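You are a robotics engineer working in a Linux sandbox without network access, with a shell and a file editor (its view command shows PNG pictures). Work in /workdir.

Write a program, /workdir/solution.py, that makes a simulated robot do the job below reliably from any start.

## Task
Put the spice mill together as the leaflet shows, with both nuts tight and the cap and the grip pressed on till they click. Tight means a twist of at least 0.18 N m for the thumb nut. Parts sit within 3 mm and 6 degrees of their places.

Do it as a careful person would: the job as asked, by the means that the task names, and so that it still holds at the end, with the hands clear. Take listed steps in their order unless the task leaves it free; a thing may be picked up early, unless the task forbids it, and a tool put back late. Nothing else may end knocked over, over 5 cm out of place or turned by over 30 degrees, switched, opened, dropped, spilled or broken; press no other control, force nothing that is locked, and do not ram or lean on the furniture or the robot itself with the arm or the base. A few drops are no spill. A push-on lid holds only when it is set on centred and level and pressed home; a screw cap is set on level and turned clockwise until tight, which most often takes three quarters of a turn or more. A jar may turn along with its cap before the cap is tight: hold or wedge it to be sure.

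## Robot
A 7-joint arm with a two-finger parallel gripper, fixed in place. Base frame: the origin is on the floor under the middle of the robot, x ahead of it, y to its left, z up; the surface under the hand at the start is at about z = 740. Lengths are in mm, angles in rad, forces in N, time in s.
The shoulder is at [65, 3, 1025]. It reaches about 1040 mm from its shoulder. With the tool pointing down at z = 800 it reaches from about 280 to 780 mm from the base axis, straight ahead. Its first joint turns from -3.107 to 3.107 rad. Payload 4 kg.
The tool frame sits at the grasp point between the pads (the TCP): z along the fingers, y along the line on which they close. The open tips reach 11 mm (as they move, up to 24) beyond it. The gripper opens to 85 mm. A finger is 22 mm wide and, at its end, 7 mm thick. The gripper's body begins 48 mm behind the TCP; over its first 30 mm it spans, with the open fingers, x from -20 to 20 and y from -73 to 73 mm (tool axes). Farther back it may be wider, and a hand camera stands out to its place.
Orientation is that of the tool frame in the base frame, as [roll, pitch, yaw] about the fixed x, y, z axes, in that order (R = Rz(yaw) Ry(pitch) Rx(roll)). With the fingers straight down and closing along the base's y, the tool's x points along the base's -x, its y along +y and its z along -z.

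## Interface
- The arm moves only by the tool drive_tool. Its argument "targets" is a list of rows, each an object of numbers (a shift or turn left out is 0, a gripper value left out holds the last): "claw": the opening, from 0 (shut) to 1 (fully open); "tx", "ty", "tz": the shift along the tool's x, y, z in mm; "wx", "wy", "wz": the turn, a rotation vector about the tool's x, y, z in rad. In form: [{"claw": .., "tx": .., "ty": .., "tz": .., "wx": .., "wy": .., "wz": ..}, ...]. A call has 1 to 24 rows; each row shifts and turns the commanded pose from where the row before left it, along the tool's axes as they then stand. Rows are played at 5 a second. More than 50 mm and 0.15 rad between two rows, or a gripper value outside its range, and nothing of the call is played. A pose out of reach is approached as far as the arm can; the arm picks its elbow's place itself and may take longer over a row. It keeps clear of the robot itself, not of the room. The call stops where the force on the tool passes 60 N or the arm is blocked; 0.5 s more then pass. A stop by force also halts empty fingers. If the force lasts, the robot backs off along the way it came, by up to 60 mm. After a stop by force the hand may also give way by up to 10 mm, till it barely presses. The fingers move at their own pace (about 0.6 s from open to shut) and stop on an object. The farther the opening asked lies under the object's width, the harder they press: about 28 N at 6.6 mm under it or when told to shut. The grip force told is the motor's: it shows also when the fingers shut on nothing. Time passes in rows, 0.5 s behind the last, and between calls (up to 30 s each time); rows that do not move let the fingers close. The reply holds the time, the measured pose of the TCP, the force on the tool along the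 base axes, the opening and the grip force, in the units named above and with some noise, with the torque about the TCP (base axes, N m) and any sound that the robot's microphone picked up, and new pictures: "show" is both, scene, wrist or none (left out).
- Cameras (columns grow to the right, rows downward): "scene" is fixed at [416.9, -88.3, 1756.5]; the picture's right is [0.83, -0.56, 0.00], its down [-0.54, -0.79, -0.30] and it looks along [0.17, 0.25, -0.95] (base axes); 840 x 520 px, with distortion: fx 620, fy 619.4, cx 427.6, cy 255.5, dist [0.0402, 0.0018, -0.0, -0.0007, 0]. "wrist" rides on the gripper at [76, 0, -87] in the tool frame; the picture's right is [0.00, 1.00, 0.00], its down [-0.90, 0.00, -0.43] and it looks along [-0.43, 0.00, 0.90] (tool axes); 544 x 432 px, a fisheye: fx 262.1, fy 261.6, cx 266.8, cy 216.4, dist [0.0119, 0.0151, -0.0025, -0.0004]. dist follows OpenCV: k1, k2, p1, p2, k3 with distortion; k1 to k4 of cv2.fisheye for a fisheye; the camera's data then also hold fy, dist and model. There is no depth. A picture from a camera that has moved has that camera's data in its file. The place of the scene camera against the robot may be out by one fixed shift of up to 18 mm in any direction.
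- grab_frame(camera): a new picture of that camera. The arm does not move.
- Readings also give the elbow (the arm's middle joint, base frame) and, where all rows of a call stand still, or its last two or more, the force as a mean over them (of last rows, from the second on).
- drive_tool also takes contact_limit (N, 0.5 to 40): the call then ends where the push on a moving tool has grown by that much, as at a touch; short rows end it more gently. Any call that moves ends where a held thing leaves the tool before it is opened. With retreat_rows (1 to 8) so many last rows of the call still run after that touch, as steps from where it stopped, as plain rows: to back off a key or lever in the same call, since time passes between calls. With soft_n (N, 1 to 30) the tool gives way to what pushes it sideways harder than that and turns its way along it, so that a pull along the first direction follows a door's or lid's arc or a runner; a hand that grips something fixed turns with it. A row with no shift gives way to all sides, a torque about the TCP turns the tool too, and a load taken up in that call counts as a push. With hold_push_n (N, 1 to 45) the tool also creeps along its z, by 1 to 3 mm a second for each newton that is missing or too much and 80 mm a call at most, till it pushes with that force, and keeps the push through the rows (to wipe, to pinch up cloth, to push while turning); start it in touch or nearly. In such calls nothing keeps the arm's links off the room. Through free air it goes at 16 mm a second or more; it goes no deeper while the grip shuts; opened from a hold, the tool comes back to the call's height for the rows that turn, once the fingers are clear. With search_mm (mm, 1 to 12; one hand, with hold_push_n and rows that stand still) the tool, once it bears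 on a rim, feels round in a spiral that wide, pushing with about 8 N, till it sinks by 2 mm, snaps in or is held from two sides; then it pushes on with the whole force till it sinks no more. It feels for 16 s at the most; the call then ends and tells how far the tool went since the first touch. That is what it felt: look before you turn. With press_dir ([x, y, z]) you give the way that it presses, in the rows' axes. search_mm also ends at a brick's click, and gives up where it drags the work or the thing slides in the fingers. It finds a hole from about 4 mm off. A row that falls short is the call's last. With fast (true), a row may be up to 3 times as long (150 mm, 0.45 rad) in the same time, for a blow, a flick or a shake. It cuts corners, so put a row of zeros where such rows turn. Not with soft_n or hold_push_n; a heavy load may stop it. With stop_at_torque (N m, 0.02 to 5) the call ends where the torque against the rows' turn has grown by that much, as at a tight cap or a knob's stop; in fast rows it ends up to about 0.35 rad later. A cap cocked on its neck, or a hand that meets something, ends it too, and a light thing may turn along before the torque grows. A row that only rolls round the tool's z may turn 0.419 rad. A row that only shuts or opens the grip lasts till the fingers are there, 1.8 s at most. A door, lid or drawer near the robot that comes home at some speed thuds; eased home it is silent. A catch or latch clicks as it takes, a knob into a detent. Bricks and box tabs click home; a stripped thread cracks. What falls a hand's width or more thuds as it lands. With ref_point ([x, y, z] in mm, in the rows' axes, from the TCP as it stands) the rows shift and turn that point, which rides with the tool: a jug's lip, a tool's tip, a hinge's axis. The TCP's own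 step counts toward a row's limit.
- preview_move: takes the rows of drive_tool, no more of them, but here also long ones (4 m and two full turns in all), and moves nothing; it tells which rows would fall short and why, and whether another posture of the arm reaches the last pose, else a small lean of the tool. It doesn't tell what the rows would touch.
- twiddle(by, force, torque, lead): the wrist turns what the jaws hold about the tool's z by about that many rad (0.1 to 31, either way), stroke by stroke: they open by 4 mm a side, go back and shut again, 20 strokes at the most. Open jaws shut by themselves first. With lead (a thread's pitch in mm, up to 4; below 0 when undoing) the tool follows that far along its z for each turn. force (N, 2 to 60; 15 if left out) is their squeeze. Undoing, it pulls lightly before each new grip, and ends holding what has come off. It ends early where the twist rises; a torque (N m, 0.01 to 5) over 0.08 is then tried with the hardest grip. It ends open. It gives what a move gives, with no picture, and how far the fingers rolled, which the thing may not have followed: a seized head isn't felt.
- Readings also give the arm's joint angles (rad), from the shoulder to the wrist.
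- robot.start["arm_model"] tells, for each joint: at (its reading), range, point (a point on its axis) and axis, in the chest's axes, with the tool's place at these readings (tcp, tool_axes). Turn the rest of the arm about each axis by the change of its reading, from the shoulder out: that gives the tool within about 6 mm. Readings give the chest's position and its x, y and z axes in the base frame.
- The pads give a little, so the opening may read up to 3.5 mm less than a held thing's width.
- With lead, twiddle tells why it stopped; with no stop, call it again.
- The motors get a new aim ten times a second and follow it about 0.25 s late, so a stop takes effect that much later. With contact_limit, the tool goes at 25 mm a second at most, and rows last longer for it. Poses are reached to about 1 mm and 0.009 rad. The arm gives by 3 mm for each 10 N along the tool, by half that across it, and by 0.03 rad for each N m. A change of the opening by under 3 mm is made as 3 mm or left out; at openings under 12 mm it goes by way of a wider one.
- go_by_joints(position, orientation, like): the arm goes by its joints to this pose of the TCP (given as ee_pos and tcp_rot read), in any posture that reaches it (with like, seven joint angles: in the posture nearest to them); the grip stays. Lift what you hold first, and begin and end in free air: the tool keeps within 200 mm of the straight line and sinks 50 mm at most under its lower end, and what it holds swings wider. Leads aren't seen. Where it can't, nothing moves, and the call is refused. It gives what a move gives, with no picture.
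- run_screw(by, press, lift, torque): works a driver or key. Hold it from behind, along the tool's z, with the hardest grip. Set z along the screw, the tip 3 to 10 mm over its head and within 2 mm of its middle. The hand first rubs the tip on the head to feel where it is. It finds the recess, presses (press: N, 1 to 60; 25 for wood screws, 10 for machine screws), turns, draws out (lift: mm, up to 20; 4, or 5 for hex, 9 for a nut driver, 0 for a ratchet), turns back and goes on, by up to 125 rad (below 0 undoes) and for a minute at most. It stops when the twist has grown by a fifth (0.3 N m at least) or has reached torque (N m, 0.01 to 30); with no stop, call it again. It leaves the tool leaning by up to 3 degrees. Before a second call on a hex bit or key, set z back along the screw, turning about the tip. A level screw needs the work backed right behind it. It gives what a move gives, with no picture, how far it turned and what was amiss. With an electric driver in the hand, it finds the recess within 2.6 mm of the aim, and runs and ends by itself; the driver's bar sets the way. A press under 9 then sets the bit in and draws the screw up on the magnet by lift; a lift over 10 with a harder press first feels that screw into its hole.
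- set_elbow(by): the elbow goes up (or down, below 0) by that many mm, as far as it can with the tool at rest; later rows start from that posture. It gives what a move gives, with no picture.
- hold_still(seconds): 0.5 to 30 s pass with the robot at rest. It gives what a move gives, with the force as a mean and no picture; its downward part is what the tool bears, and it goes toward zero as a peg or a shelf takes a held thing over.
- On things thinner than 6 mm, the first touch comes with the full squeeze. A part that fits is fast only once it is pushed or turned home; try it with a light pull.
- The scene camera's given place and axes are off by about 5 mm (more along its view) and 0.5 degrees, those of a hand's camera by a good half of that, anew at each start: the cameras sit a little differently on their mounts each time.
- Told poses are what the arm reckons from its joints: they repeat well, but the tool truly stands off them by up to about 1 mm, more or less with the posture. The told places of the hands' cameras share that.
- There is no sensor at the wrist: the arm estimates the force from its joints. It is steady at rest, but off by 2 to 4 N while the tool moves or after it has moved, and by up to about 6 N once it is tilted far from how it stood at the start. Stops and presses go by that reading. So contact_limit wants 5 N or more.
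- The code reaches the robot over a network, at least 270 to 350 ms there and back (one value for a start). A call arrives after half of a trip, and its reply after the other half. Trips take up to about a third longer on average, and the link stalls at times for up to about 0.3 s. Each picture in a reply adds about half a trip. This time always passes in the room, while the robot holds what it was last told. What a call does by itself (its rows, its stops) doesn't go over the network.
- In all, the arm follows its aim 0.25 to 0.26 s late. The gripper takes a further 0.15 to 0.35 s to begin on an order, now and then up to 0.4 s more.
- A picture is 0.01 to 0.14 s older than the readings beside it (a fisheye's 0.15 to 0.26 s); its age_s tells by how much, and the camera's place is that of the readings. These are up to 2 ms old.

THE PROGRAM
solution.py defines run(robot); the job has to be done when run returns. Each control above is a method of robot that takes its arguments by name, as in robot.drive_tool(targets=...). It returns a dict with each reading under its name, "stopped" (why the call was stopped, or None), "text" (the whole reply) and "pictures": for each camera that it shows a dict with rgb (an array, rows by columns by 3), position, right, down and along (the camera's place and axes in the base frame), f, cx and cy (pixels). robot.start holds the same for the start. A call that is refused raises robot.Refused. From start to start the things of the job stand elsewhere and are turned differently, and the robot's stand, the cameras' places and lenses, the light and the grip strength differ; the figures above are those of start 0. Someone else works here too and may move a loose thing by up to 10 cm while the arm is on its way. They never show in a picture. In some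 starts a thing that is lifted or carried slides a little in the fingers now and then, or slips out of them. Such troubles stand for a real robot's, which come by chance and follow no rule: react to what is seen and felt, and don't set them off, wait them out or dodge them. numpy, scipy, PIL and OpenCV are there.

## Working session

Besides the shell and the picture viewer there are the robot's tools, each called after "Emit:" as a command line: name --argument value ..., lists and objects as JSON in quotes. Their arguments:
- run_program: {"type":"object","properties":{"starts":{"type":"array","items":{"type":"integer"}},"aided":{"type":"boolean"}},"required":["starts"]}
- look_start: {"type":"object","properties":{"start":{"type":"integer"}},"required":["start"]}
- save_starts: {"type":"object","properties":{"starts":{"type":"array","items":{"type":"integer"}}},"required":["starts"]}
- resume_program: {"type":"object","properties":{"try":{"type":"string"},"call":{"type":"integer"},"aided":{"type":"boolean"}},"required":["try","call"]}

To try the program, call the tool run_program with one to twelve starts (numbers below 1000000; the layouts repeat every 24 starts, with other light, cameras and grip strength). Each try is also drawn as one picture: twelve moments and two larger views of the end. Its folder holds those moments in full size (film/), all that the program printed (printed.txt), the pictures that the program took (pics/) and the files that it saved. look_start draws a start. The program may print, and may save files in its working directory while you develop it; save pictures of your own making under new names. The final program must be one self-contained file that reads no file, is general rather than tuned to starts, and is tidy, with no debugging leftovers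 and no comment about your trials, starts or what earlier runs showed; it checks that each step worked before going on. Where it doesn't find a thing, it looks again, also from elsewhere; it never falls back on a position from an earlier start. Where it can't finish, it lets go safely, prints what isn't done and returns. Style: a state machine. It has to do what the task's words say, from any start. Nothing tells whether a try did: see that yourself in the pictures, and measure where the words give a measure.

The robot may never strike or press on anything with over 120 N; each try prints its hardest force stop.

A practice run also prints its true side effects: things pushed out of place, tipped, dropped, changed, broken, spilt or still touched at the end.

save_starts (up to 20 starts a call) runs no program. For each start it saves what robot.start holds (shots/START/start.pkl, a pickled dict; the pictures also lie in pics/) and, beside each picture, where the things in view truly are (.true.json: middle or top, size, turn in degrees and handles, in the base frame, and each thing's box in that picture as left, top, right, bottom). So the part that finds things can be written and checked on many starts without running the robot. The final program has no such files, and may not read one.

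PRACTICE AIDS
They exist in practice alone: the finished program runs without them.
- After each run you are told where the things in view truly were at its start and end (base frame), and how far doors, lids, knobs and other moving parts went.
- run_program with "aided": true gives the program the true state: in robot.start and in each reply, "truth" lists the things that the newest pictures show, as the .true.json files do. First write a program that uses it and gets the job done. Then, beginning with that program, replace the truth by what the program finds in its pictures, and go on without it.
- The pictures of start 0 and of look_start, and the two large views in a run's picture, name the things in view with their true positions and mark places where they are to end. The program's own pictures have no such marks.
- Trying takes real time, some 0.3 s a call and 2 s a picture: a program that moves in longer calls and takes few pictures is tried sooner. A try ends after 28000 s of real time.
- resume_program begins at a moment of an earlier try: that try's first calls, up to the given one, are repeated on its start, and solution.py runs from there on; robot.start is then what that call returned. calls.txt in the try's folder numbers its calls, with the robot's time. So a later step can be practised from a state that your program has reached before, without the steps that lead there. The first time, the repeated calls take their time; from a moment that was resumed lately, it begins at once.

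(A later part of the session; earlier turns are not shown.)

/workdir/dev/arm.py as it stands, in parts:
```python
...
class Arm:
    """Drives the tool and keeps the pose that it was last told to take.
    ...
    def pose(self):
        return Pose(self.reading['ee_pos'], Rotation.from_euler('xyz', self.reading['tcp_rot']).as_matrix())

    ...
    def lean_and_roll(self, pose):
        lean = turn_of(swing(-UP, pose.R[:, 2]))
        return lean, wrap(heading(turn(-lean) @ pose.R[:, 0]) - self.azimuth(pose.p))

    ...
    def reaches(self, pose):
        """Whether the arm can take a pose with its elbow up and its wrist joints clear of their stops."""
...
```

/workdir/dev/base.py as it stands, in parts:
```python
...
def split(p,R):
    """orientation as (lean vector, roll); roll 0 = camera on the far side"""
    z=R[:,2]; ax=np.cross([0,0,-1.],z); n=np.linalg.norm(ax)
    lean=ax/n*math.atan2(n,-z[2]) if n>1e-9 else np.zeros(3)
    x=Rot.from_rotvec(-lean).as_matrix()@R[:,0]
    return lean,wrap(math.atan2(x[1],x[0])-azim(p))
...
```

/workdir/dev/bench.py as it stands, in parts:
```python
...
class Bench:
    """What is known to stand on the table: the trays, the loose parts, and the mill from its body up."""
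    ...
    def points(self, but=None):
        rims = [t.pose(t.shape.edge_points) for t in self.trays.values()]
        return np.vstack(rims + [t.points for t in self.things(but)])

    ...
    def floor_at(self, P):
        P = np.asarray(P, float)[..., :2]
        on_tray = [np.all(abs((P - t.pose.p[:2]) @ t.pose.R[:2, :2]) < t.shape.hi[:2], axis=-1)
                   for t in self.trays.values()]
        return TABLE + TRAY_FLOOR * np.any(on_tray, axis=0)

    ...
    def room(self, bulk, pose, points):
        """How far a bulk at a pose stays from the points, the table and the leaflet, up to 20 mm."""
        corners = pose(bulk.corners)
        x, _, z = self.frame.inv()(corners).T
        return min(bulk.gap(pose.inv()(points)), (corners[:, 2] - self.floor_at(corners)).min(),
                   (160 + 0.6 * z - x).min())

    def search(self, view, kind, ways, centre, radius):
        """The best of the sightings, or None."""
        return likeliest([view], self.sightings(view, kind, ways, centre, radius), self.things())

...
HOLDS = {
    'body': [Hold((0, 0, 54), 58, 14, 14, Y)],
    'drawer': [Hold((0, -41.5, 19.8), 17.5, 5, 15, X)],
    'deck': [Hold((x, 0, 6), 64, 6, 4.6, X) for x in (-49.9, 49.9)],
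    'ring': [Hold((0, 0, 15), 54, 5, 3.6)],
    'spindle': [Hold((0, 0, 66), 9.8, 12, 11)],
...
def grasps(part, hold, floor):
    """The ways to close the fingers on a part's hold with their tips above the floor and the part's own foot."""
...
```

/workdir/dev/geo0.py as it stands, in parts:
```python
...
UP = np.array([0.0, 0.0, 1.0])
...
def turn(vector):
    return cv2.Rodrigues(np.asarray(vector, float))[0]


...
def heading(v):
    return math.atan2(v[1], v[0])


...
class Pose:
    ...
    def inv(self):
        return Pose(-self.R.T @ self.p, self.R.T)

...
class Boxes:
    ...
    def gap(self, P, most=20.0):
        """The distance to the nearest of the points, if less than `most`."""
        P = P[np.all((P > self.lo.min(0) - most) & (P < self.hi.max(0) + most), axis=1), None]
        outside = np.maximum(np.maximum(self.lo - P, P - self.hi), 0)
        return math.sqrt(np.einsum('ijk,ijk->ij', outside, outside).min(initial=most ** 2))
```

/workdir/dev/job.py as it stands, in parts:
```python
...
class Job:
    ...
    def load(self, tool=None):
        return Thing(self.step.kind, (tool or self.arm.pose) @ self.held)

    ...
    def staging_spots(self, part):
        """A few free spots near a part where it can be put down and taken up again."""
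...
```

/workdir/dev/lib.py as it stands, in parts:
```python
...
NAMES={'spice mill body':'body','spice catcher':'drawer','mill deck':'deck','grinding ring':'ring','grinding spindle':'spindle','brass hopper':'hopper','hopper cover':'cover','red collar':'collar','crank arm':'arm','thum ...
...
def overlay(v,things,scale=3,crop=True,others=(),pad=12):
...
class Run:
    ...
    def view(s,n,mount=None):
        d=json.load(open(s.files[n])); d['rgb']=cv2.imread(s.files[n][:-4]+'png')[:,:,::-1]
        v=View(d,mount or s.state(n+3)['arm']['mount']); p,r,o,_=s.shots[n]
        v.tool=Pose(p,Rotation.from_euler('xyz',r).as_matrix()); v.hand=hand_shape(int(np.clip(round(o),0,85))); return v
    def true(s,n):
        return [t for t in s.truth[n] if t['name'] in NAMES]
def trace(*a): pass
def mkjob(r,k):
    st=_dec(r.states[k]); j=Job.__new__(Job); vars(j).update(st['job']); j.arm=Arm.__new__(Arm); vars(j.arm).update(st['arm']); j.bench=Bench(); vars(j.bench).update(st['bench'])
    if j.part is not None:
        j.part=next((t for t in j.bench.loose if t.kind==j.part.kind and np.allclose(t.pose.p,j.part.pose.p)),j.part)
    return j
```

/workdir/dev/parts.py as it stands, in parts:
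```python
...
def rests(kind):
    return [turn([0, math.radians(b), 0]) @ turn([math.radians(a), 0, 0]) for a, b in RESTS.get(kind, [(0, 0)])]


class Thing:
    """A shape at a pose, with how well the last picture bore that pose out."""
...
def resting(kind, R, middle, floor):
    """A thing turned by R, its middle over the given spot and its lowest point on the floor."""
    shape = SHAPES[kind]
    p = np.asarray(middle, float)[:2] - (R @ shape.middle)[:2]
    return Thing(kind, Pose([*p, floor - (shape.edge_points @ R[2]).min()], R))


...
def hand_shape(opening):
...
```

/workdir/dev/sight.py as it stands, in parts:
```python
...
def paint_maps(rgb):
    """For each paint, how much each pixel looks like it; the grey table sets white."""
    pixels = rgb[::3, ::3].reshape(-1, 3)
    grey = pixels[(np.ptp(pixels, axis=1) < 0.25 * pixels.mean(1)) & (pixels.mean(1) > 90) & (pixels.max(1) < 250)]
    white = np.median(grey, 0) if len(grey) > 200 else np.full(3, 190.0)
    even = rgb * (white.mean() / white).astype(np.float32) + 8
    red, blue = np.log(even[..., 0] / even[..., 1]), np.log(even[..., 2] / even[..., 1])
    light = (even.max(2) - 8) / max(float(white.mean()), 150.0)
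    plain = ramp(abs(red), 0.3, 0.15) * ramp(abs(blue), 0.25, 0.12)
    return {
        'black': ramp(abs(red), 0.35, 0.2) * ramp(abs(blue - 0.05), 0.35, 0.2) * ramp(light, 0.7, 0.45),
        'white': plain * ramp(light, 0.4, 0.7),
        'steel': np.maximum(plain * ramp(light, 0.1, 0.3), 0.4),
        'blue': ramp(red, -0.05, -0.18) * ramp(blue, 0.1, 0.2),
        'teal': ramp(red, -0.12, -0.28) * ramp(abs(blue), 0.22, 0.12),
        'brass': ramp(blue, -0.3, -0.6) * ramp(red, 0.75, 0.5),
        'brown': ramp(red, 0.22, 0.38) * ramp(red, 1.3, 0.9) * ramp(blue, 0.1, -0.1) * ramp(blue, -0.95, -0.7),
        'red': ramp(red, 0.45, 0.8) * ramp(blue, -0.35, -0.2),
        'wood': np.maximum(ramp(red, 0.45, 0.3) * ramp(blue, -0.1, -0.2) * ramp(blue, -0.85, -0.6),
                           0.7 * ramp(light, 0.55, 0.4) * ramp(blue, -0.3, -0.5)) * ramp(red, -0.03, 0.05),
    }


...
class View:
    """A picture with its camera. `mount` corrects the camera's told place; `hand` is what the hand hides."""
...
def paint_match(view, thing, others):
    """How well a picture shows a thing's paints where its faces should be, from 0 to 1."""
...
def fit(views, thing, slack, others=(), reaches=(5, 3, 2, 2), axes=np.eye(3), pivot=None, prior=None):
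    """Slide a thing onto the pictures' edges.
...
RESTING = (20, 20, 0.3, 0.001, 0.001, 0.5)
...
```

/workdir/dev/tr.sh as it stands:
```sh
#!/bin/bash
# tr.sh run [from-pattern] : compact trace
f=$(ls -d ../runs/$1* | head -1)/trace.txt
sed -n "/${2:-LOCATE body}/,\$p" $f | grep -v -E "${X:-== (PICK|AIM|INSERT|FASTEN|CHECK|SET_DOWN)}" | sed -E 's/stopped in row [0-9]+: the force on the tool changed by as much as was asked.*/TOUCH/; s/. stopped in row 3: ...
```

View /workdir/dev/m1.png

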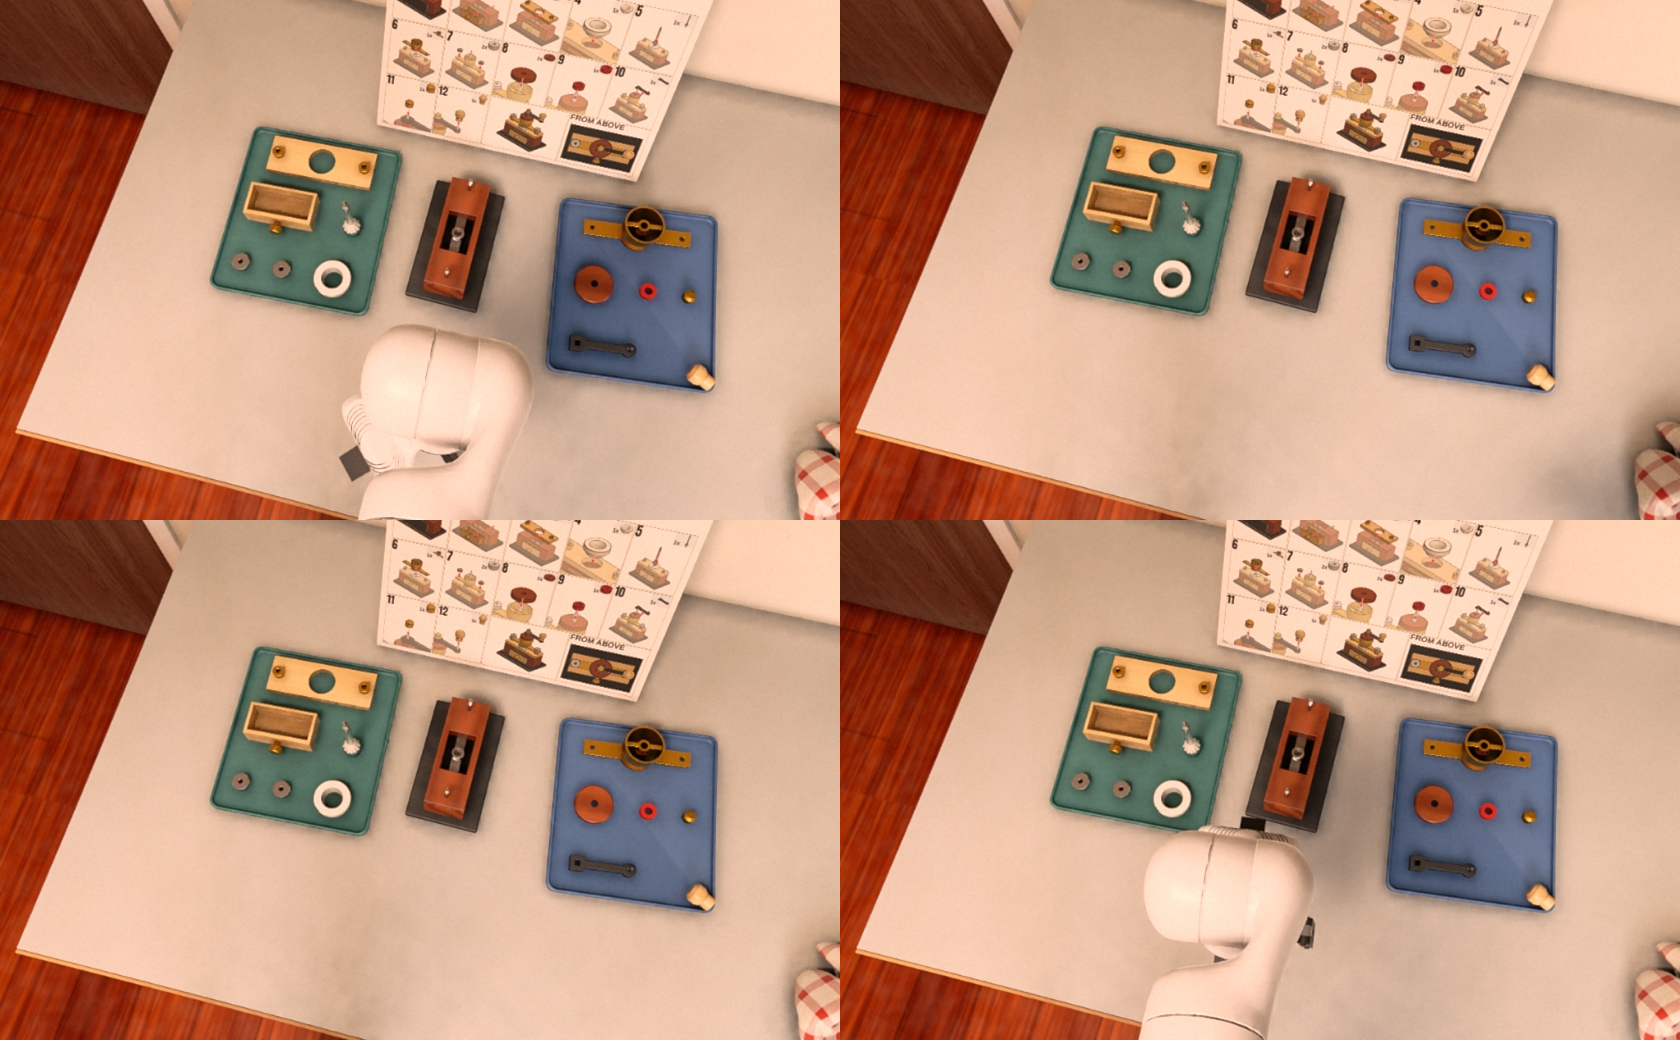

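```bash
cd /workdir/dev && cat > st1.py <<'E'
import glob,re,sys,collections
out=collections.defaultdict(list)
for pre in sys.argv[1:]:
  for f in sorted(glob.glob('../runs/%s*/trace.txt'%pre)):
    cur=None;first=False
    for l in open(f):
        m=re.search(r'== (\w+) (.*?) t=',l)
        if m: cur=m.group(2); first=m.group(1)=='INSERT'; continue
        m=re.match(r'\[\d+\] in (\S+) (\[.*?\])',l)
        if m and first:
            first=False; out[cur].append((f.split('/')[2].replace('_start','_'),float(m.group(1)),re.sub(' +',' ',m.group(2))))
lim={'first thumb nut':6,'second thumb nut':6}
for k,v in out.items():
    bad=[x for x in v if x[1]>lim.get(k,2.0)]
    print(k,len(v),'snag',len(bad),bad)
E
python st1.py 013 014 015 016 017 019; ls ../runs | cut -d_ -f1 | uniq -c | tr '\n' ' '; X='search [a-z]+ (\(|None)' W=200 ./tr.sh 019_start36 "LOCATE crank grip" | head -8;  grep -A3 "LOCATE hopper" ../runs/019_start3[68]/trace.txt | cut -c1-200 | head -20
```

```text
spice catcher 34 snag 9 [('014_1', 50.61, '[ -0.16 -53.6 14.46]'), ('014_1', 50.66, '[ -1.14 -53.52 15.3 ]'), ('014_1', 51.62, '[ 0.54 -54.23 15.23]'), ('014_1', 52.52, '[ 0.48 -55.21 15.19]'), ('017_10', 50.48, '[ -0. -53.86 13.53]'), ('017_17', 50.08, '[ -0.32 -53.2 14.16]'), ('017_17', 51.31, '[ -0.01 -53.88 14.78]'), ('017_17', 52.47, '[ 0.02 -55.2 14.99]'), ('017_17', 50.9, '[ 0.49 -53.63 15.61]')]
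deck 25 snag 4 [('015_1', 3.15, '[ 0.35 0.41 72.6 ]'), ('017_11', 34.65, '[ 0.4 0.53 104.32]'), ('019_35', 33.68, '[ 0.27 1.33 103.46]'), ('019_40', 32.7, '[ -0.06 -0.44 102.71]')]
grinding ring 24 snag 0 []
spindle 24 snag 16 [('013_0', 12.49, '[-0.24 0.52 68.49]'), ('014_0', 12.74, '[ 0.55 0.79 68.73]'), ('014_3', 11.74, '[-0.43 1.68 67.73]'), ('014_5', 11.69, '[ 0.87 0.34 67.69]'), ('014_9', 10.63, '[-0.06 1.2 66.62]'), ('015_5', 11.8, '[ 1.02 -0.47 67.79]'), ('015_6', 11.87, '[ 0.09 1.02 67.88]'), ('015_7', 2.09, '[ 0.32 0.09 58.09]'), ('015_8', 11.55, '[ 0.47 0.31 67.54]'), ('017_20', 12.14, '[-0.64 -0.21 68.16]'), ('019_34', 11.39, '[-0.53 0.69 67.39]'), ('019_36', 11.66, '[ 0.21 1.18 67.72]'), ('019_37', 8.44, '[-0.14 0.97 64.43]'), ('019_38', 11.55, '[-0.39 0.56 67.55]'), ('019_40', 11.49, '[-0.21 -0. 67.49]'), ('019_41', 11.81, '[ 0.22 -0.53 67.81]')]
hopper 22 snag 3 [('013_9', 12.76, '[ 1.59 2.87 104.6 ]'), ('017_16', 2.3, '[-0.49 0.63 94.08]'), ('019_40', 12.92, '[ 0.32 -0.61 104.71]')]
first thumb nut 38 snag 2 [('013_0', 6.77, '[-67.7 -0.78 102.46]'), ('013_9', 6.14, '[-68.22 0.42 101.84]')]
second thumb nut 15 snag 1 [('013_0', 6.93, '[ 68.27 -0.37 102.62]')]
hopper cover 14 snag 0 []
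red collar 17 snag 4 [('013_0', 2.06, '[ -0.6 0.65 147.88]'), ('014_0', 18.74, '[ 0.29 0.01 164.52]'), ('015_7', 17.7, '[ -0.53 -0.9 163.51]'), ('015_8', 17.96, '[ 0.71 0.72 163.73]')]
crank arm 17 snag 6 [('013_0', 11.18, '[ -0.58 1.78 167.04]'), ('013_0', 11.01, '[ -0.22 1.39 166.88]'), ('013_0', 10.88, '[ -0.17 1.21 166.69]'), ('013_0', 10.99, '[ -0.08 1.29 166.83]'), ('014_0', 10.95, '[ 0.88 -0.42 166.74]'), ('014_3', 10.09, '[ -0.82 0.77 165.89]')]
spindle cap 13 snag 11 [('013_9', 7.21, '[ 0.72 2.89 172.91]'), ('014_0', 7.66, '[ 0.44 -0.56 176.41]'), ('014_5', 6.38, '[ 0.19 -0.08 175.08]'), ('015_1', 7.8, '[ 0. 2.39 176.47]'), ('015_2', 6.32, '[ -0.28 0.59 175.02]'), ('015_4', 6.69, '[ 0.26 1.09 175.47]'), ('015_6', 6.24, '[ 0.02 1.41 174.93]'), ('015_8', 7.29, '[ -0.57 -0.17 175.95]'), ('019_36', 7.41, '[ -0.89 0.28 176.11]'), ('019_38', 6.21, '[ -0.3 1.15 174.92]'), ('019_41', 6.73, '[ 0.21 2.62 175.5 ]')]
crank grip 11 snag 0 []
      1 003       1 004       1 005      12 006       1 007       1 008       1 009       1 010       1 011       3 012       3 013       6 014       8 015       3 016      12 017       5 018       8 019 [209] == LOCATE crank grip t=937 cpu=86 mb=504
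[209] SETBACK there is no way to take it
[209] == RECOVER crank grip t=937 cpu=88 mb=504
[211] == LOCATE crank grip t=943 cpu=88 mb=504
[211] == EXAMINE crank grip t=943 cpu=88 mb=504
[214] examined 3 [498.77 -241.58 754.29] [0.54 0.32 0.93] -38.47 77.51 0.60
[214] == PICK crank grip t=957 cpu=94 mb=504
[214] SETBACK there is no way to take it
../runs/019_start36/trace.txt:[80] == LOCATE hopper t=252 cpu=53 mb=504
../runs/019_start36/trace.txt-[81] close [ 744.58 -221.09  766.79] [-1.13 -2.79  0.01] -89.84 0.00 0.36
../runs/019_start36/trace.txt-[81] SETBACK it is not clearly where it was
../runs/019_start36/trace.txt-[81] == RECOVER hopper t=256 cpu=54 mb=504
../runs/019_start36/trace.txt:[83] == LOCATE hopper t=260 cpu=54 mb=504
../runs/019_start36/trace.txt-[83] == SURVEY hopper t=260 cpu=54 mb=504
../runs/019_start36/trace.txt-[84] search hopper ([ 745.   -218.74  766.8 ], 0.75, 0.00)
../runs/019_start36/trace.txt:[84] == LOCATE hopper t=263 cpu=56 mb=504
../runs/019_start36/trace.txt-[84] == EXAMINE hopper t=263 cpu=56 mb=504
../runs/019_start36/trace.txt-[87] examined 3 [ 744.52 -218.64  767.41] [-0.48  0.1   0.61] -89.86 0.30 0.72
../runs/019_start36/trace.txt-[87] == PICK hopper t=277 cpu=69 mb=504
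--
../runs/019_start36/trace.txt:[141] == LOCATE hopper cover t=761 cpu=75 mb=504
../runs/019_start36/trace.txt-[142] close [ 654.83 -158.65  749.89] [-0.59 -0.27  0.26] -6.19 0.01 0.62
../runs/019_start36/trace.txt-[142] == PICK hopper cover t=767 cpu=77 mb=504
../runs/019_start36/trace.txt-[142] grasp [ 655.91 -159.44  766.44] ([0.05 0.06 0.  ], -0.37) 76 False ([-0.01  0.08  0.  ], 0.01)
--
../runs/019_start38/trace.txt:[79] == LOCATE hopper t=249 cpu=55 mb=506
../runs/019_start38/trace.txt-[80] close [ 750.84 -216.77  766.87] [-1.1   1.04  0.18] 102.35 0.01 0.33
../runs/019_start38/trace.txt-[80] SETBACK it is not clearly where it was
```

Emit:
save_starts --starts '[100,101,102,103,104,105,106,107,108,109,110,111,112,113,114,115,116,117,118,39]'

```text
shots/100: start.pkl, pics/000_scene.true.json, pics/000_wrist.true.json
shots/101: start.pkl, pics/000_scene.true.json, pics/000_wrist.true.json
shots/102: start.pkl, pics/000_scene.true.json, pics/000_wrist.true.json
shots/103: start.pkl, pics/000_scene.true.json, pics/000_wrist.true.json
shots/104: start.pkl, pics/000_scene.true.json, pics/000_wrist.true.json
shots/105: start.pkl, pics/000_scene.true.json, pics/000_wrist.true.json
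shots/106: start.pkl, pics/000_scene.true.json, pics/000_wrist.true.json
shots/107: start.pkl, pics/000_scene.true.json, pics/000_wrist.true.json
shots/108: start.pkl, pics/000_scene.true.json, pics/000_wrist.true.json
shots/109: start.pkl, pics/000_scene.true.json, pics/000_wrist.true.json
shots/110: start.pkl, pics/000_scene.true.json, pics/000_wrist.true.json
shots/111: start.pkl, pics/000_scene.true.json, pics/000_wrist.true.json
shots/112: start.pkl, pics/000_scene.true.json, pics/000_wrist.true.json
shots/113: start.pkl, pics/000_scene.true.json, pics/000_wrist.true.json
shots/114: start.pkl, pics/000_scene.true.json, pics/000_wrist.true.json
shots/115: start.pkl, pics/000_scene.true.json, pics/000_wrist.true.json
shots/116: start.pkl, pics/000_scene.true.json, pics/000_wrist.true.json
shots/117: start.pkl, pics/000_scene.true.json, pics/000_wrist.true.json
shots/118: start.pkl, pics/000_scene.true.json, pics/000_wrist.true.json
shots/39: start.pkl, pics/000_scene.true.json, pics/000_wrist.true.json
```

Emit:
save_starts --starts '[119,120,121,122,123,124,125,126,127,128,129,130,131,132,133,134,135,136,137,138]'

```text
shots/119: start.pkl, pics/000_scene.true.json, pics/000_wrist.true.json
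shots/120: start.pkl, pics/000_scene.true.json, pics/000_wrist.true.json
shots/121: start.pkl, pics/000_scene.true.json, pics/000_wrist.true.json
shots/122: start.pkl, pics/000_scene.true.json, pics/000_wrist.true.json
shots/123: start.pkl, pics/000_scene.true.json, pics/000_wrist.true.json
shots/124: start.pkl, pics/000_scene.true.json, pics/000_wrist.true.json
shots/125: start.pkl, pics/000_scene.true.json, pics/000_wrist.true.json
shots/126: start.pkl, pics/000_scene.true.json, pics/000_wrist.true.json
shots/127: start.pkl, pics/000_scene.true.json, pics/000_wrist.true.json
shots/128: start.pkl, pics/000_scene.true.json, pics/000_wrist.true.json
shots/129: start.pkl, pics/000_scene.true.json, pics/000_wrist.true.json
shots/130: start.pkl, pics/000_scene.true.json, pics/000_wrist.true.json
shots/131: start.pkl, pics/000_scene.true.json, pics/000_wrist.true.json
shots/132: start.pkl, pics/000_scene.true.json, pics/000_wrist.true.json
shots/133: start.pkl, pics/000_scene.true.json, pics/000_wrist.true.json
shots/134: start.pkl, pics/000_scene.true.json, pics/000_wrist.true.json
shots/135: start.pkl, pics/000_scene.true.json, pics/000_wrist.true.json
shots/136: start.pkl, pics/000_scene.true.json, pics/000_wrist.true.json
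shots/137: start.pkl, pics/000_scene.true.json, pics/000_wrist.true.json
shots/138: start.pkl, pics/000_scene.true.json, pics/000_wrist.true.json
```

```bash
cd /workdir/dev && python - <<'E'
import cv2,glob,numpy as np
ids=[39]+list(range(100,139))
for cam,w,h in(('wrist',204,162),('scene',204,126)):
    im=[cv2.resize(cv2.imread('../shots/%d/pics/000_%s.png'%(i,cam)),(w,h),interpolation=cv2.INTER_AREA) for i in ids]
    for i,x in zip(ids,im): cv2.putText(x,str(i),(2,12),0,0.45,(0,0,255),1)
    globals()[cam]=np.vstack([np.hstack(im[k:k+8]) for k in range(0,40,8)])
cv2.imwrite('m1.png',np.vstack([wrist,scene]))
E
```

```text
(no output)
```

View /workdir/dev/m1.png

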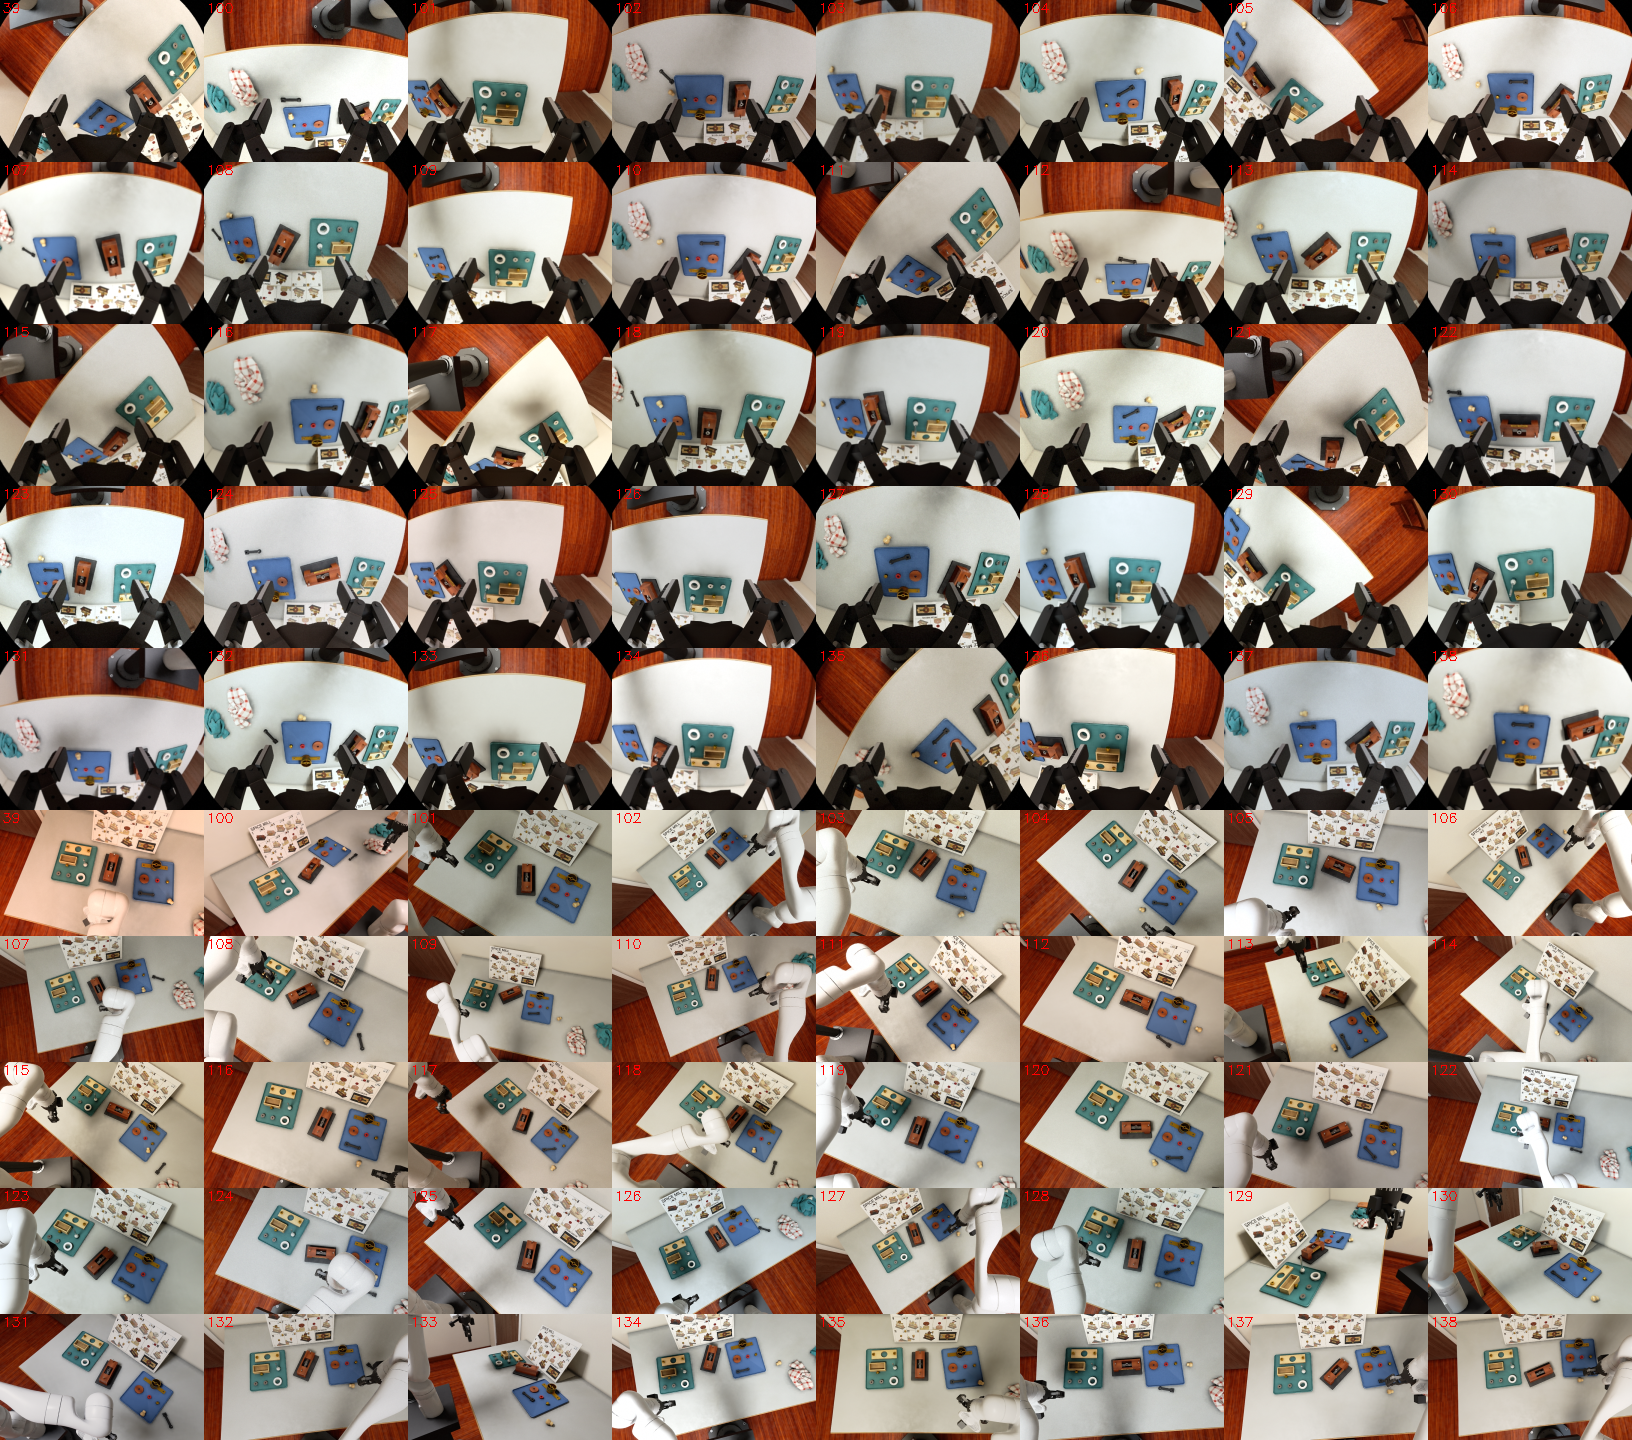

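```bash
cd /workdir/dev && cat ed.py; sed -i 's/grey = pixels\[(np.ptp(pixels, axis=1) < 0.25 \* pixels.mean(1))/grey = pixels[(np.ptp(pixels, axis=1) < 0.42 * pixels.mean(1))/' sight.py && cat > t20.py <<'E'
from lib import *
import sys
ids=[39]+list(range(100,139))+list(range(24))
for i in ids:
    st=pickle.load(open('../shots/%d/start.pkl'%i,'rb'))
    class R: start=st
    arm=Arm(R); s='%3d'%i; t0=time.time()
    T={}
    for cam in ('scene','wrist'):
        for t in json.load(open('../shots/%d/pics/000_%s.true.json'%(i,cam)))['things']:
            if t['name'] in NAMES: T[NAMES[t['name']]]=np.array(t['middle'])
    flag=False
    for cam in ('scene','wrist'):
        v=View(st['pictures'][cam]) if cam=='scene' else arm.view()
        for kind in ('teal tray','blue tray'):
            t=Bench().search(v,kind,rests(kind),arm.shoulder,880)
            e=np.linalg.norm((t.middle-T[kind])[:2]) if t and kind in T else -1
            s+=' | %s %s'%(cam[0]+kind[0], '%.2f %3.0f'%(t.match,e) if t else 'none    ')
            flag|= cam=='scene' and (not t or t.match<0.3) or bool(t and t.match>0.15 and e>30)
    if flag: print(s,'%.1f'%(time.time()-t0))
E
python t20.py
```

```text
def sub(f,a,b,n=1):
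    s=open(f).read(); assert s.count(a)>=1,(f,a[:60]); assert n==0 or s.count(a)==n,(f,a[:60],s.count(a)); open(f,'w').write(s.replace(a,b))
def between(f,a,b,new):
    s=open(f).read(); i=s.index(a); j=s.index(b,i); open(f,'w').write(s[:i]+new+s[j:])Traceback (most recent call last):
  File "/workdir/dev/t20.py", line 11, in <module>
    if t['name'] in NAMES: T[NAMES[t['name']]]=np.array(t['middle'])
                                                        ~^^^^^^^^^^
KeyError: 'middle'
```

```bash
cd /workdir/dev && sed -i "s/if t\['name'\] in NAMES: T/if t['name'] in NAMES and 'middle' in t: T/" t20.py && python t20.py
```

```text
  2 | st 0.27  -1 | sb 0.55  -1 | wt 0.43  -1 | wb 0.56  -1 1.3
```

```bash
cd /workdir/dev && python -c "
import json
for t in json.load(open('../shots/100/pics/000_scene.true.json'))['things']:
    if 'tray' in t['name']: print(t)
"; sed -i "s/if t\['name'\] in NAMES and 'middle' in t: T\[NAMES\[t\['name'\]\]\]=np.array(t\['middle'\])/if t['name'] in NAMES: T[NAMES[t['name']]]=np.array(t.get('middle') or t.get('top'))/" t20.py && python t20.py
```

```text
Traceback (most recent call last):
  File "/workdir/dev/t20.py", line 17, in <module>
    e=np.linalg.norm((t.middle-T[kind])[:2]) if t and kind in T else -1
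                      ~~~~~~~~^~~~~~~~
TypeError: unsupported operand type(s) for -: 'float' and 'NoneType'
```

```bash
cd /workdir/dev && python -c "
import json
d=json.load(open('../shots/100/pics/000_scene.true.json'));print(d.keys())
for t in d['things']: print(str(t)[:200])
" | head -30;  python -c "
import json
d=json.load(open('../shots/2/pics/000_scene.true.json'))
for t in d['things']:
  if 'tray' in t['name']: print(str(t)[:300])
"
```

```text
dict_keys(['time_s', 'things'])
{'name': 'spice mill body', 'centre': [602.0, -21.0, 792.0], 'size': [190.0, 110.0, 104.0], 'yaw': -74.0, 'tilt': 0, 'foot_top_z': [740.0, 843.0], 'box': [386, 190, 495, 305]}
{'name': 'spice catcher', 'centre': [665.0, 297.0, 762.0], 'size': [102.0, 69.0, 34.0], 'yaw': -96.0, 'tilt': 0, 'foot_top_z': [745.0, 779.0], 'box': [221, 292, 299, 358]}
{'name': 'mill deck', 'centre': [756.0, 247.0, 756.0], 'size': [164.0, 58.0, 22.0], 'yaw': -96.0, 'tilt': 0, 'foot_top_z': [745.0, 767.0], 'box': [207, 245, 314, 317]}
{'name': 'grinding ring', 'centre': [569.0, 206.0, 755.0], 'size': [54.0, 54.0, 20.0], 'yaw': -96.0, 'tilt': 0, 'foot_top_z': [745.0, 765.0], 'box': [330, 319, 365, 353]}
{'name': 'grinding spindle', 'centre': [653.0, 188.0, 805.0], 'size': [26.0, 26.0, 120.0], 'yaw': -96.0, 'tilt': 0, 'foot_top_z': [745.0, 865.0], 'box': [315, 255, 333, 301]}
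{'name': 'brass hopper', 'centre': [760.0, -278.0, 767.0], 'size': [162.0, 58.0, 44.0], 'yaw': -86.0, 'tilt': 0, 'foot_top_z': [745.0, 789.0], 'box': [451, 119, 512, 167]}
{'name': 'hopper cover', 'centre': [666.0, -225.0, 750.0], 'size': [58.0, 58.0, 10.0], 'yaw': -86.0, 'tilt': 0, 'foot_top_z': [745.0, 755.0], 'box': [482, 168, 512, 192]}
{'name': 'red collar', 'centre': [672.0, -305.0, 750.0], 'size': [24.0, 24.0, 10.0], 'yaw': -86.0, 'tilt': 0, 'foot_top_z': [745.0, 755.0], 'box': [516, 154, 529, 165]}
{'name': 'crank arm', 'centre': [495.0, -369.0, 751.0], 'size': [96.0, 22.0, 22.0], 'yaw': 91.0, 'tilt': 0, 'foot_top_z': [740.0, 762.0], 'box': [595, 177, 633, 210]}
{'name': 'thumb nut', 'centre': [584.0, 345.0, 752.0], 'size': [26.0, 26.0, 15.0], 'yaw': -96.0, 'tilt': 0, 'foot_top_z': [745.0, 760.0], 'box': [255, 376, 275, 395]}
{'name': 'thumb nut', 'centre': [577.0, 284.0, 752.0], 'size': [26.0, 26.0, 15.0], 'yaw': -96.0, 'tilt': 0, 'foot_top_z': [745.0, 760.0], 'box': [294, 354, 312, 373]}
{'name': 'spindle cap', 'centre': [676.0, -365.0, 753.0], 'size': [18.0, 18.0, 17.0], 'yaw': -86.0, 'tilt': 0, 'foot_top_z': [745.0, 762.0], 'box': [537, 139, 547, 150]}
{'name': 'crank grip', 'centre': [590.0, -376.0, 758.0], 'size': [28.0, 28.0, 34.0], 'yaw': 101.0, 'tilt': 78, 'foot_top_z': [738.0, 778.0], 'box': [568, 152, 588, 170]}
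{'name': 'tea towel', 'centre': [442.0, -599.0, 764.0], 'corners': [[339.0, -573.0, 755.0], [349.0, -674.0, 741.0], [556.0, -615.0, 741.0], [485.0, -534.0, 746.0]], 'top_z': 820.0, 'own_corners': [[55
{'name': 'teal mill tray', 'centre': [658.0, 279.0, 749.0], 'size': [240.0, 270.0, 18.0], 'yaw': -93.0, 'tilt': 0, 'foot_top_z': [740.0, 758.0], 'box': [228, 151, 370, 316]}
```

```bash
cd /workdir/dev && sed -i "s/np.array(t.get('middle') or t.get('top'))/np.array(t['centre'])/" t20.py && python t20.py; cat > t21.py <<'E'
from lib import *
r=Run('019_start36'); ks=[k for k in r.states if k[1]=='PICK']; 
j=mkjob(r,ks[-1]); p=j.part; arm,bench=j.arm,j.bench
print(p.kind,p.middle,p.pose.tilt,heading(p.pose.R[:,2]),[(t.kind,t.pose.p,t.pose.yaw) for t in bench.trays.values()])
print(j.staging_spots(p))
h=HOLDS['grip'][0]; oth=bench.points(but=p)
for g,a in list(grasps(p,h,bench.floor_at(p.pose(h.point)))):
    print(round(a,2),g.tool.p,arm.reaches(g.tool),np.round(arm.lean_and_roll(g.tool)[1],2),[round(hand_shape(o).gap(g.tool.inv()(oth)),1) for o in (28,37,46)],round(hand_shape(37).gap(g.tool.inv()(p.points)),1), round(bench.room(hand_shape(37),g.tool,oth[:0]),2))
n=max(k for k in r.files if k<=214); v=r.view(n); cv2.imwrite('m1.png',np.hstack([overlay(r.view(k),[p],2,False) for k in (n-1,n)]))
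E
python t21.py | head -40
```

```text
133 | st 0.30  32 | sb 0.43  -1 | wt 0.39  13 | wb 0.65  -1 1.2
  2 | st 0.27   8 | sb 0.55  -1 | wt 0.43   4 | wb 0.56  -1 1.3
grip [ 498.62 -241.64  753.7 ] 1.3558711581773328 -1.8762827040412062 [('teal tray', array([675.87, 287.02, 739.96]), 1.5402574477634385), ('blue tray', array([ 646.96, -219.55,  739.9 ]), -1.554912147315128)]
[array([ 436.12, -254.14,  740.  ]), array([ 586.12, -254.14,  744.6 ]), array([ 386.12, -329.14,  740.  ]), array([ 636.12, -179.14,  744.6 ])]
0.0 [ 496.63 -247.93  765.16] True -1.36 [0.0, 0.0, 0.0] 4.5 -2.34
0.08 [ 496.4  -248.67  765.97] True -1.36 [0.0, 0.0, 0.0] 4.5 -2.34
0.08 [ 496.87 -247.18  765.97] True -1.36 [0.0, 0.0, 0.0] 4.5 -2.34
0.15 [ 496.19 -249.32  766.54] True -1.36 [0.0, 0.0, 0.0] 4.5 -2.34
0.15 [ 497.07 -246.53  766.54] True -1.36 [0.0, 0.0, 0.0] 4.5 -2.34
0.22 [ 495.99 -249.96  766.99] True -1.36 [0.0, 0.0, 0.0] 4.5 -2.36
0.22 [ 497.27 -245.89  766.99] True -1.36 [0.0, 0.0, 0.0] 4.5 -2.36
0.3 [ 495.77 -250.68  767.35] True -1.35 [0.0, 0.0, 0.0] 4.5 -2.37
0.3 [ 497.5  -245.17  767.35] True -1.37 [0.0, 0.0, 0.0] 4.5 -2.37
0.4 [ 495.47 -251.61  767.57] True -1.35 [0.0, 0.0, 0.0] 4.5 -2.4
0.4 [ 497.78 -244.3   767.57] True -1.37 [0.0, 0.0, 0.0] 4.5 -2.4
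0.55 [ 494.91 -253.38  767.41] True -1.35 [0.0, 0.0, 0.0] 4.5 -2.46
0.55 [ 498.17 -243.06  767.41] True -1.37 [0.0, 0.0, 0.0] 4.5 -2.46
0.7 [ 494.51 -254.67  766.66] True -1.35 [0.0, 0.0, 0.0] 4.5 -2.54
0.7 [ 498.52 -241.93  766.66] True -1.37 [0.0, 0.0, 0.0] 4.5 -2.54
0.85 [ 494.26 -255.46  765.35] True -1.34 [0.0, 0.0, 0.0] 4.5 -10.07
0.85 [ 498.84 -240.93  765.35] True -1.37 [0.0, 0.0, 0.0] 4.5 -2.63
1.0 [ 494.16 -255.76  763.5 ] True -1.34 [0.0, 0.0, 0.0] 4.5 -29.5
1.0 [ 499.1  -240.09  763.5 ] False -1.38 [0.0, 0.0, 0.0] 4.5 -2.73
0.0 [ 496.63 -247.93  765.16] True 1.78 [0.0, 0.0, 0.0] 4.5 -2.34
0.08 [ 496.87 -247.18  765.97] True 1.78 [0.0, 0.0, 0.0] 4.5 -2.34
0.08 [ 496.4  -248.67  765.97] True 1.78 [0.0, 0.0, 0.0] 4.5 -2.34
0.15 [ 497.07 -246.53  766.54] True 1.78 [0.0, 0.0, 0.0] 4.5 -2.34
0.15 [ 496.19 -249.32  766.54] True 1.78 [0.0, 0.0, 0.0] 4.5 -2.34
0.22 [ 497.27 -245.89  766.99] True 1.78 [0.0, 0.0, 0.0] 4.5 -2.36
0.22 [ 495.99 -249.96  766.99] True 1.79 [0.0, 0.0, 0.0] 4.5 -2.36
0.3 [ 497.5  -245.17  767.35] True 1.78 [0.0, 0.0, 0.0] 4.5 -2.37
0.3 [ 495.77 -250.68  767.35] True 1.79 [0.0, 0.0, 0.0] 4.5 -2.37
0.4 [ 497.78 -244.3   767.57] True 1.77 [0.0, 0.0, 0.0] 4.5 -2.4
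0.4 [ 495.47 -251.61  767.57] True 1.79 [0.0, 0.0, 0.0] 4.5 -2.4
0.55 [ 498.17 -243.06  767.41] True 1.77 [0.0, 0.0, 0.0] 4.5 -2.46
0.55 [ 494.91 -253.38  767.41] True 1.79 [0.0, 0.0, 0.0] 4.5 -2.46
0.7 [ 498.52 -241.93  766.66] True 1.77 [0.0, 0.0, 0.0] 4.5 -2.54
0.7 [ 494.51 -254.67  766.66] True 1.8 [0.0, 0.0, 0.0] 4.5 -2.54
0.85 [ 498.84 -240.93  765.35] True 1.77 [0.0, 0.0, 0.0] 4.5 -14.67
0.85 [ 494.26 -255.46  765.35] False 1.8 [0.0, 0.0, 0.0] 4.5 -2.63
1.0 [ 499.1  -240.09  763.5 ] True 1.77 [0.0, 0.0, 0.0] 4.5 -34.1
1.0 [ 494.16 -255.76  763.5 ] False 1.8 [0.0, 0.0, 0.0] 4.5 -2.73
```

View /workdir/dev/m1.png

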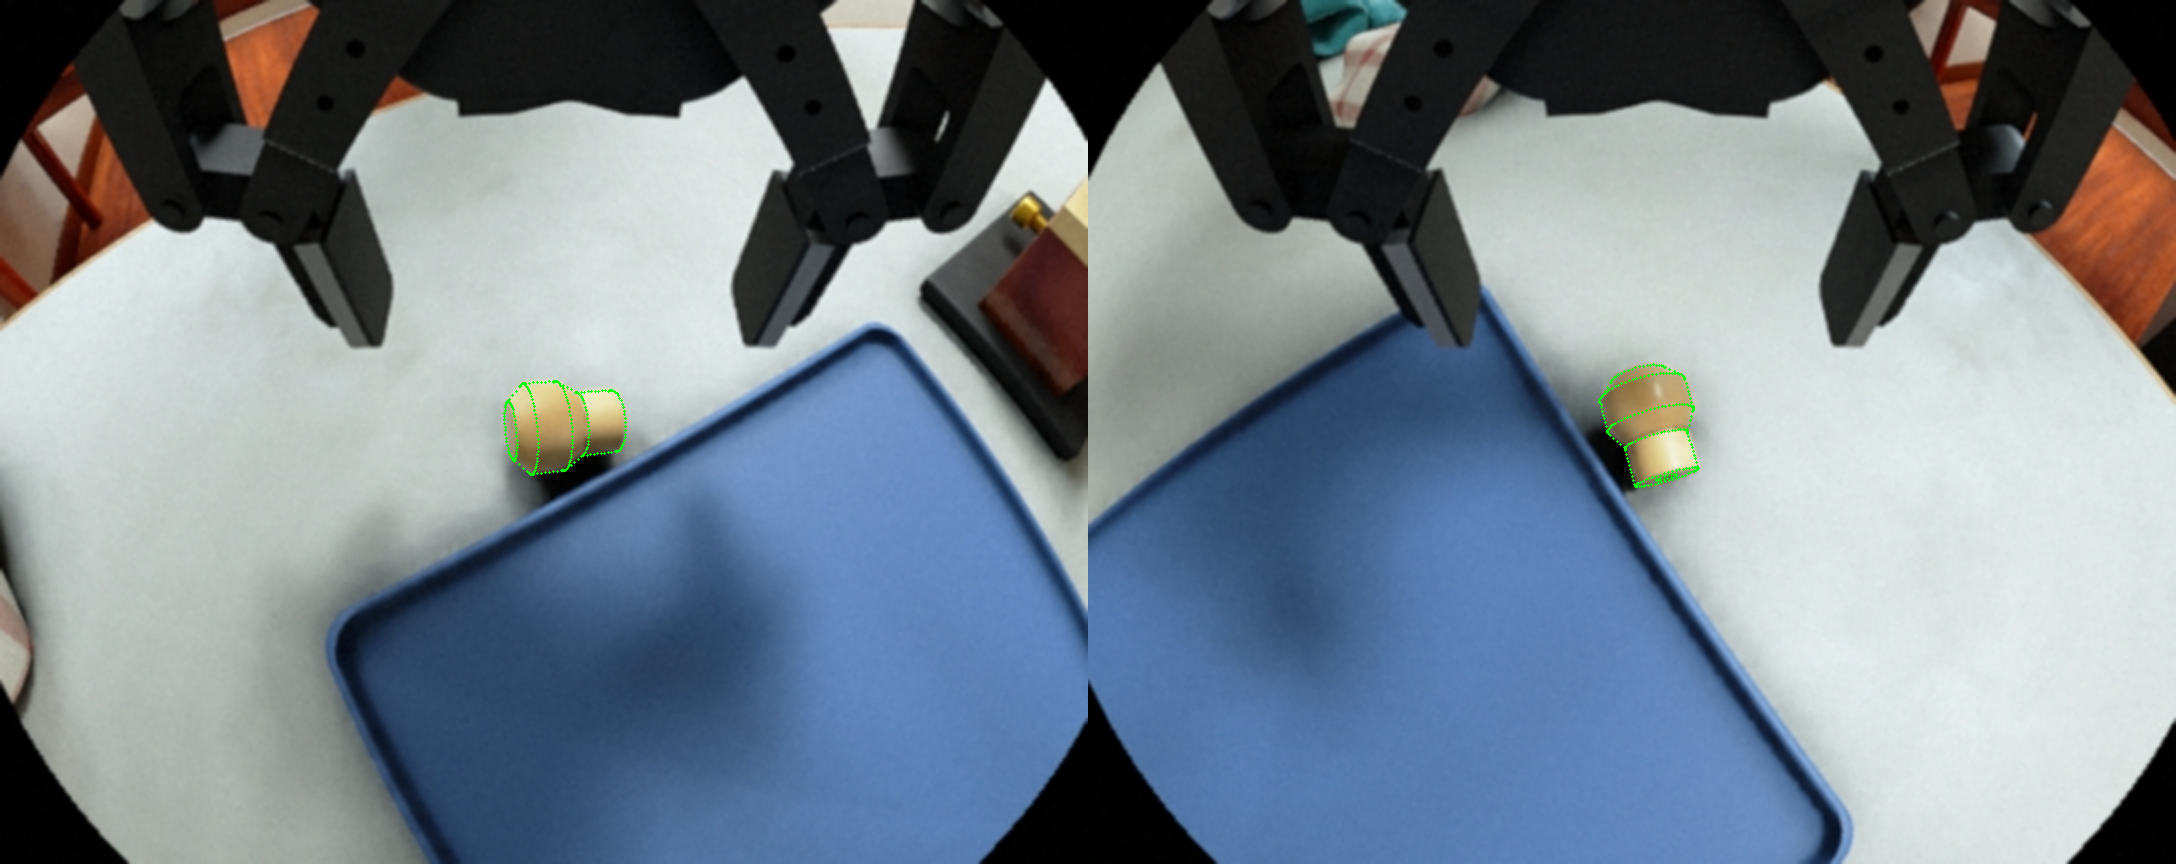

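```bash
cd /workdir/dev && cat > t22.py <<'E'
from lib import *
ims=[]
for name,n,P in (('019_start36',81,(744.5,-218.6,-89.86)),('019_start38',80,(751.5,-216,-90)),('019_start40',83,(745.07,-320.75,89.76))):
    r=Run(name); v=r.view(n); t=resting('hopper',turn(UP*math.radians(P[2])),P,744.6)
    f=fit([v],t,RESTING); print(f.middle,math.degrees(f.pose.yaw),f.match,paint_match(v,f,[]))
    ims.append(overlay(v,[f],2,True,pad=25))
r=Run('019_start40')
for n in (90,102):
    j=mkjob(r,[k for k in r.states if k[0]==n][0 if n==102 else -1]); v=r.view(n)
    ims.append(overlay(v,[j.load(v.tool)] if n==90 else [Thing('hopper',j.seat)],2,True,pad=25))
H=max(i.shape[0] for i in ims); W=max(i.shape[1] for i in ims)
ims=[np.pad(i,((0,H-i.shape[0]),(0,W-i.shape[1]),(0,0))) for i in ims+[ims[0]*0]]
cv2.imwrite('m1.png',np.vstack([np.hstack(ims[:3]),np.hstack(ims[3:])]))
E
python t22.py
```

```text
[ 744.8  -218.75  766.99] -89.90268316221372 0.6699025293596844 0.8610462546348572
[ 750.84 -216.75  766.9 ] -90.53254958084594 0.5407573779211383 0.686762273311615
[ 745.04 -320.73  767.25] 89.76550000581734 0.7245707836980064 1.0
```

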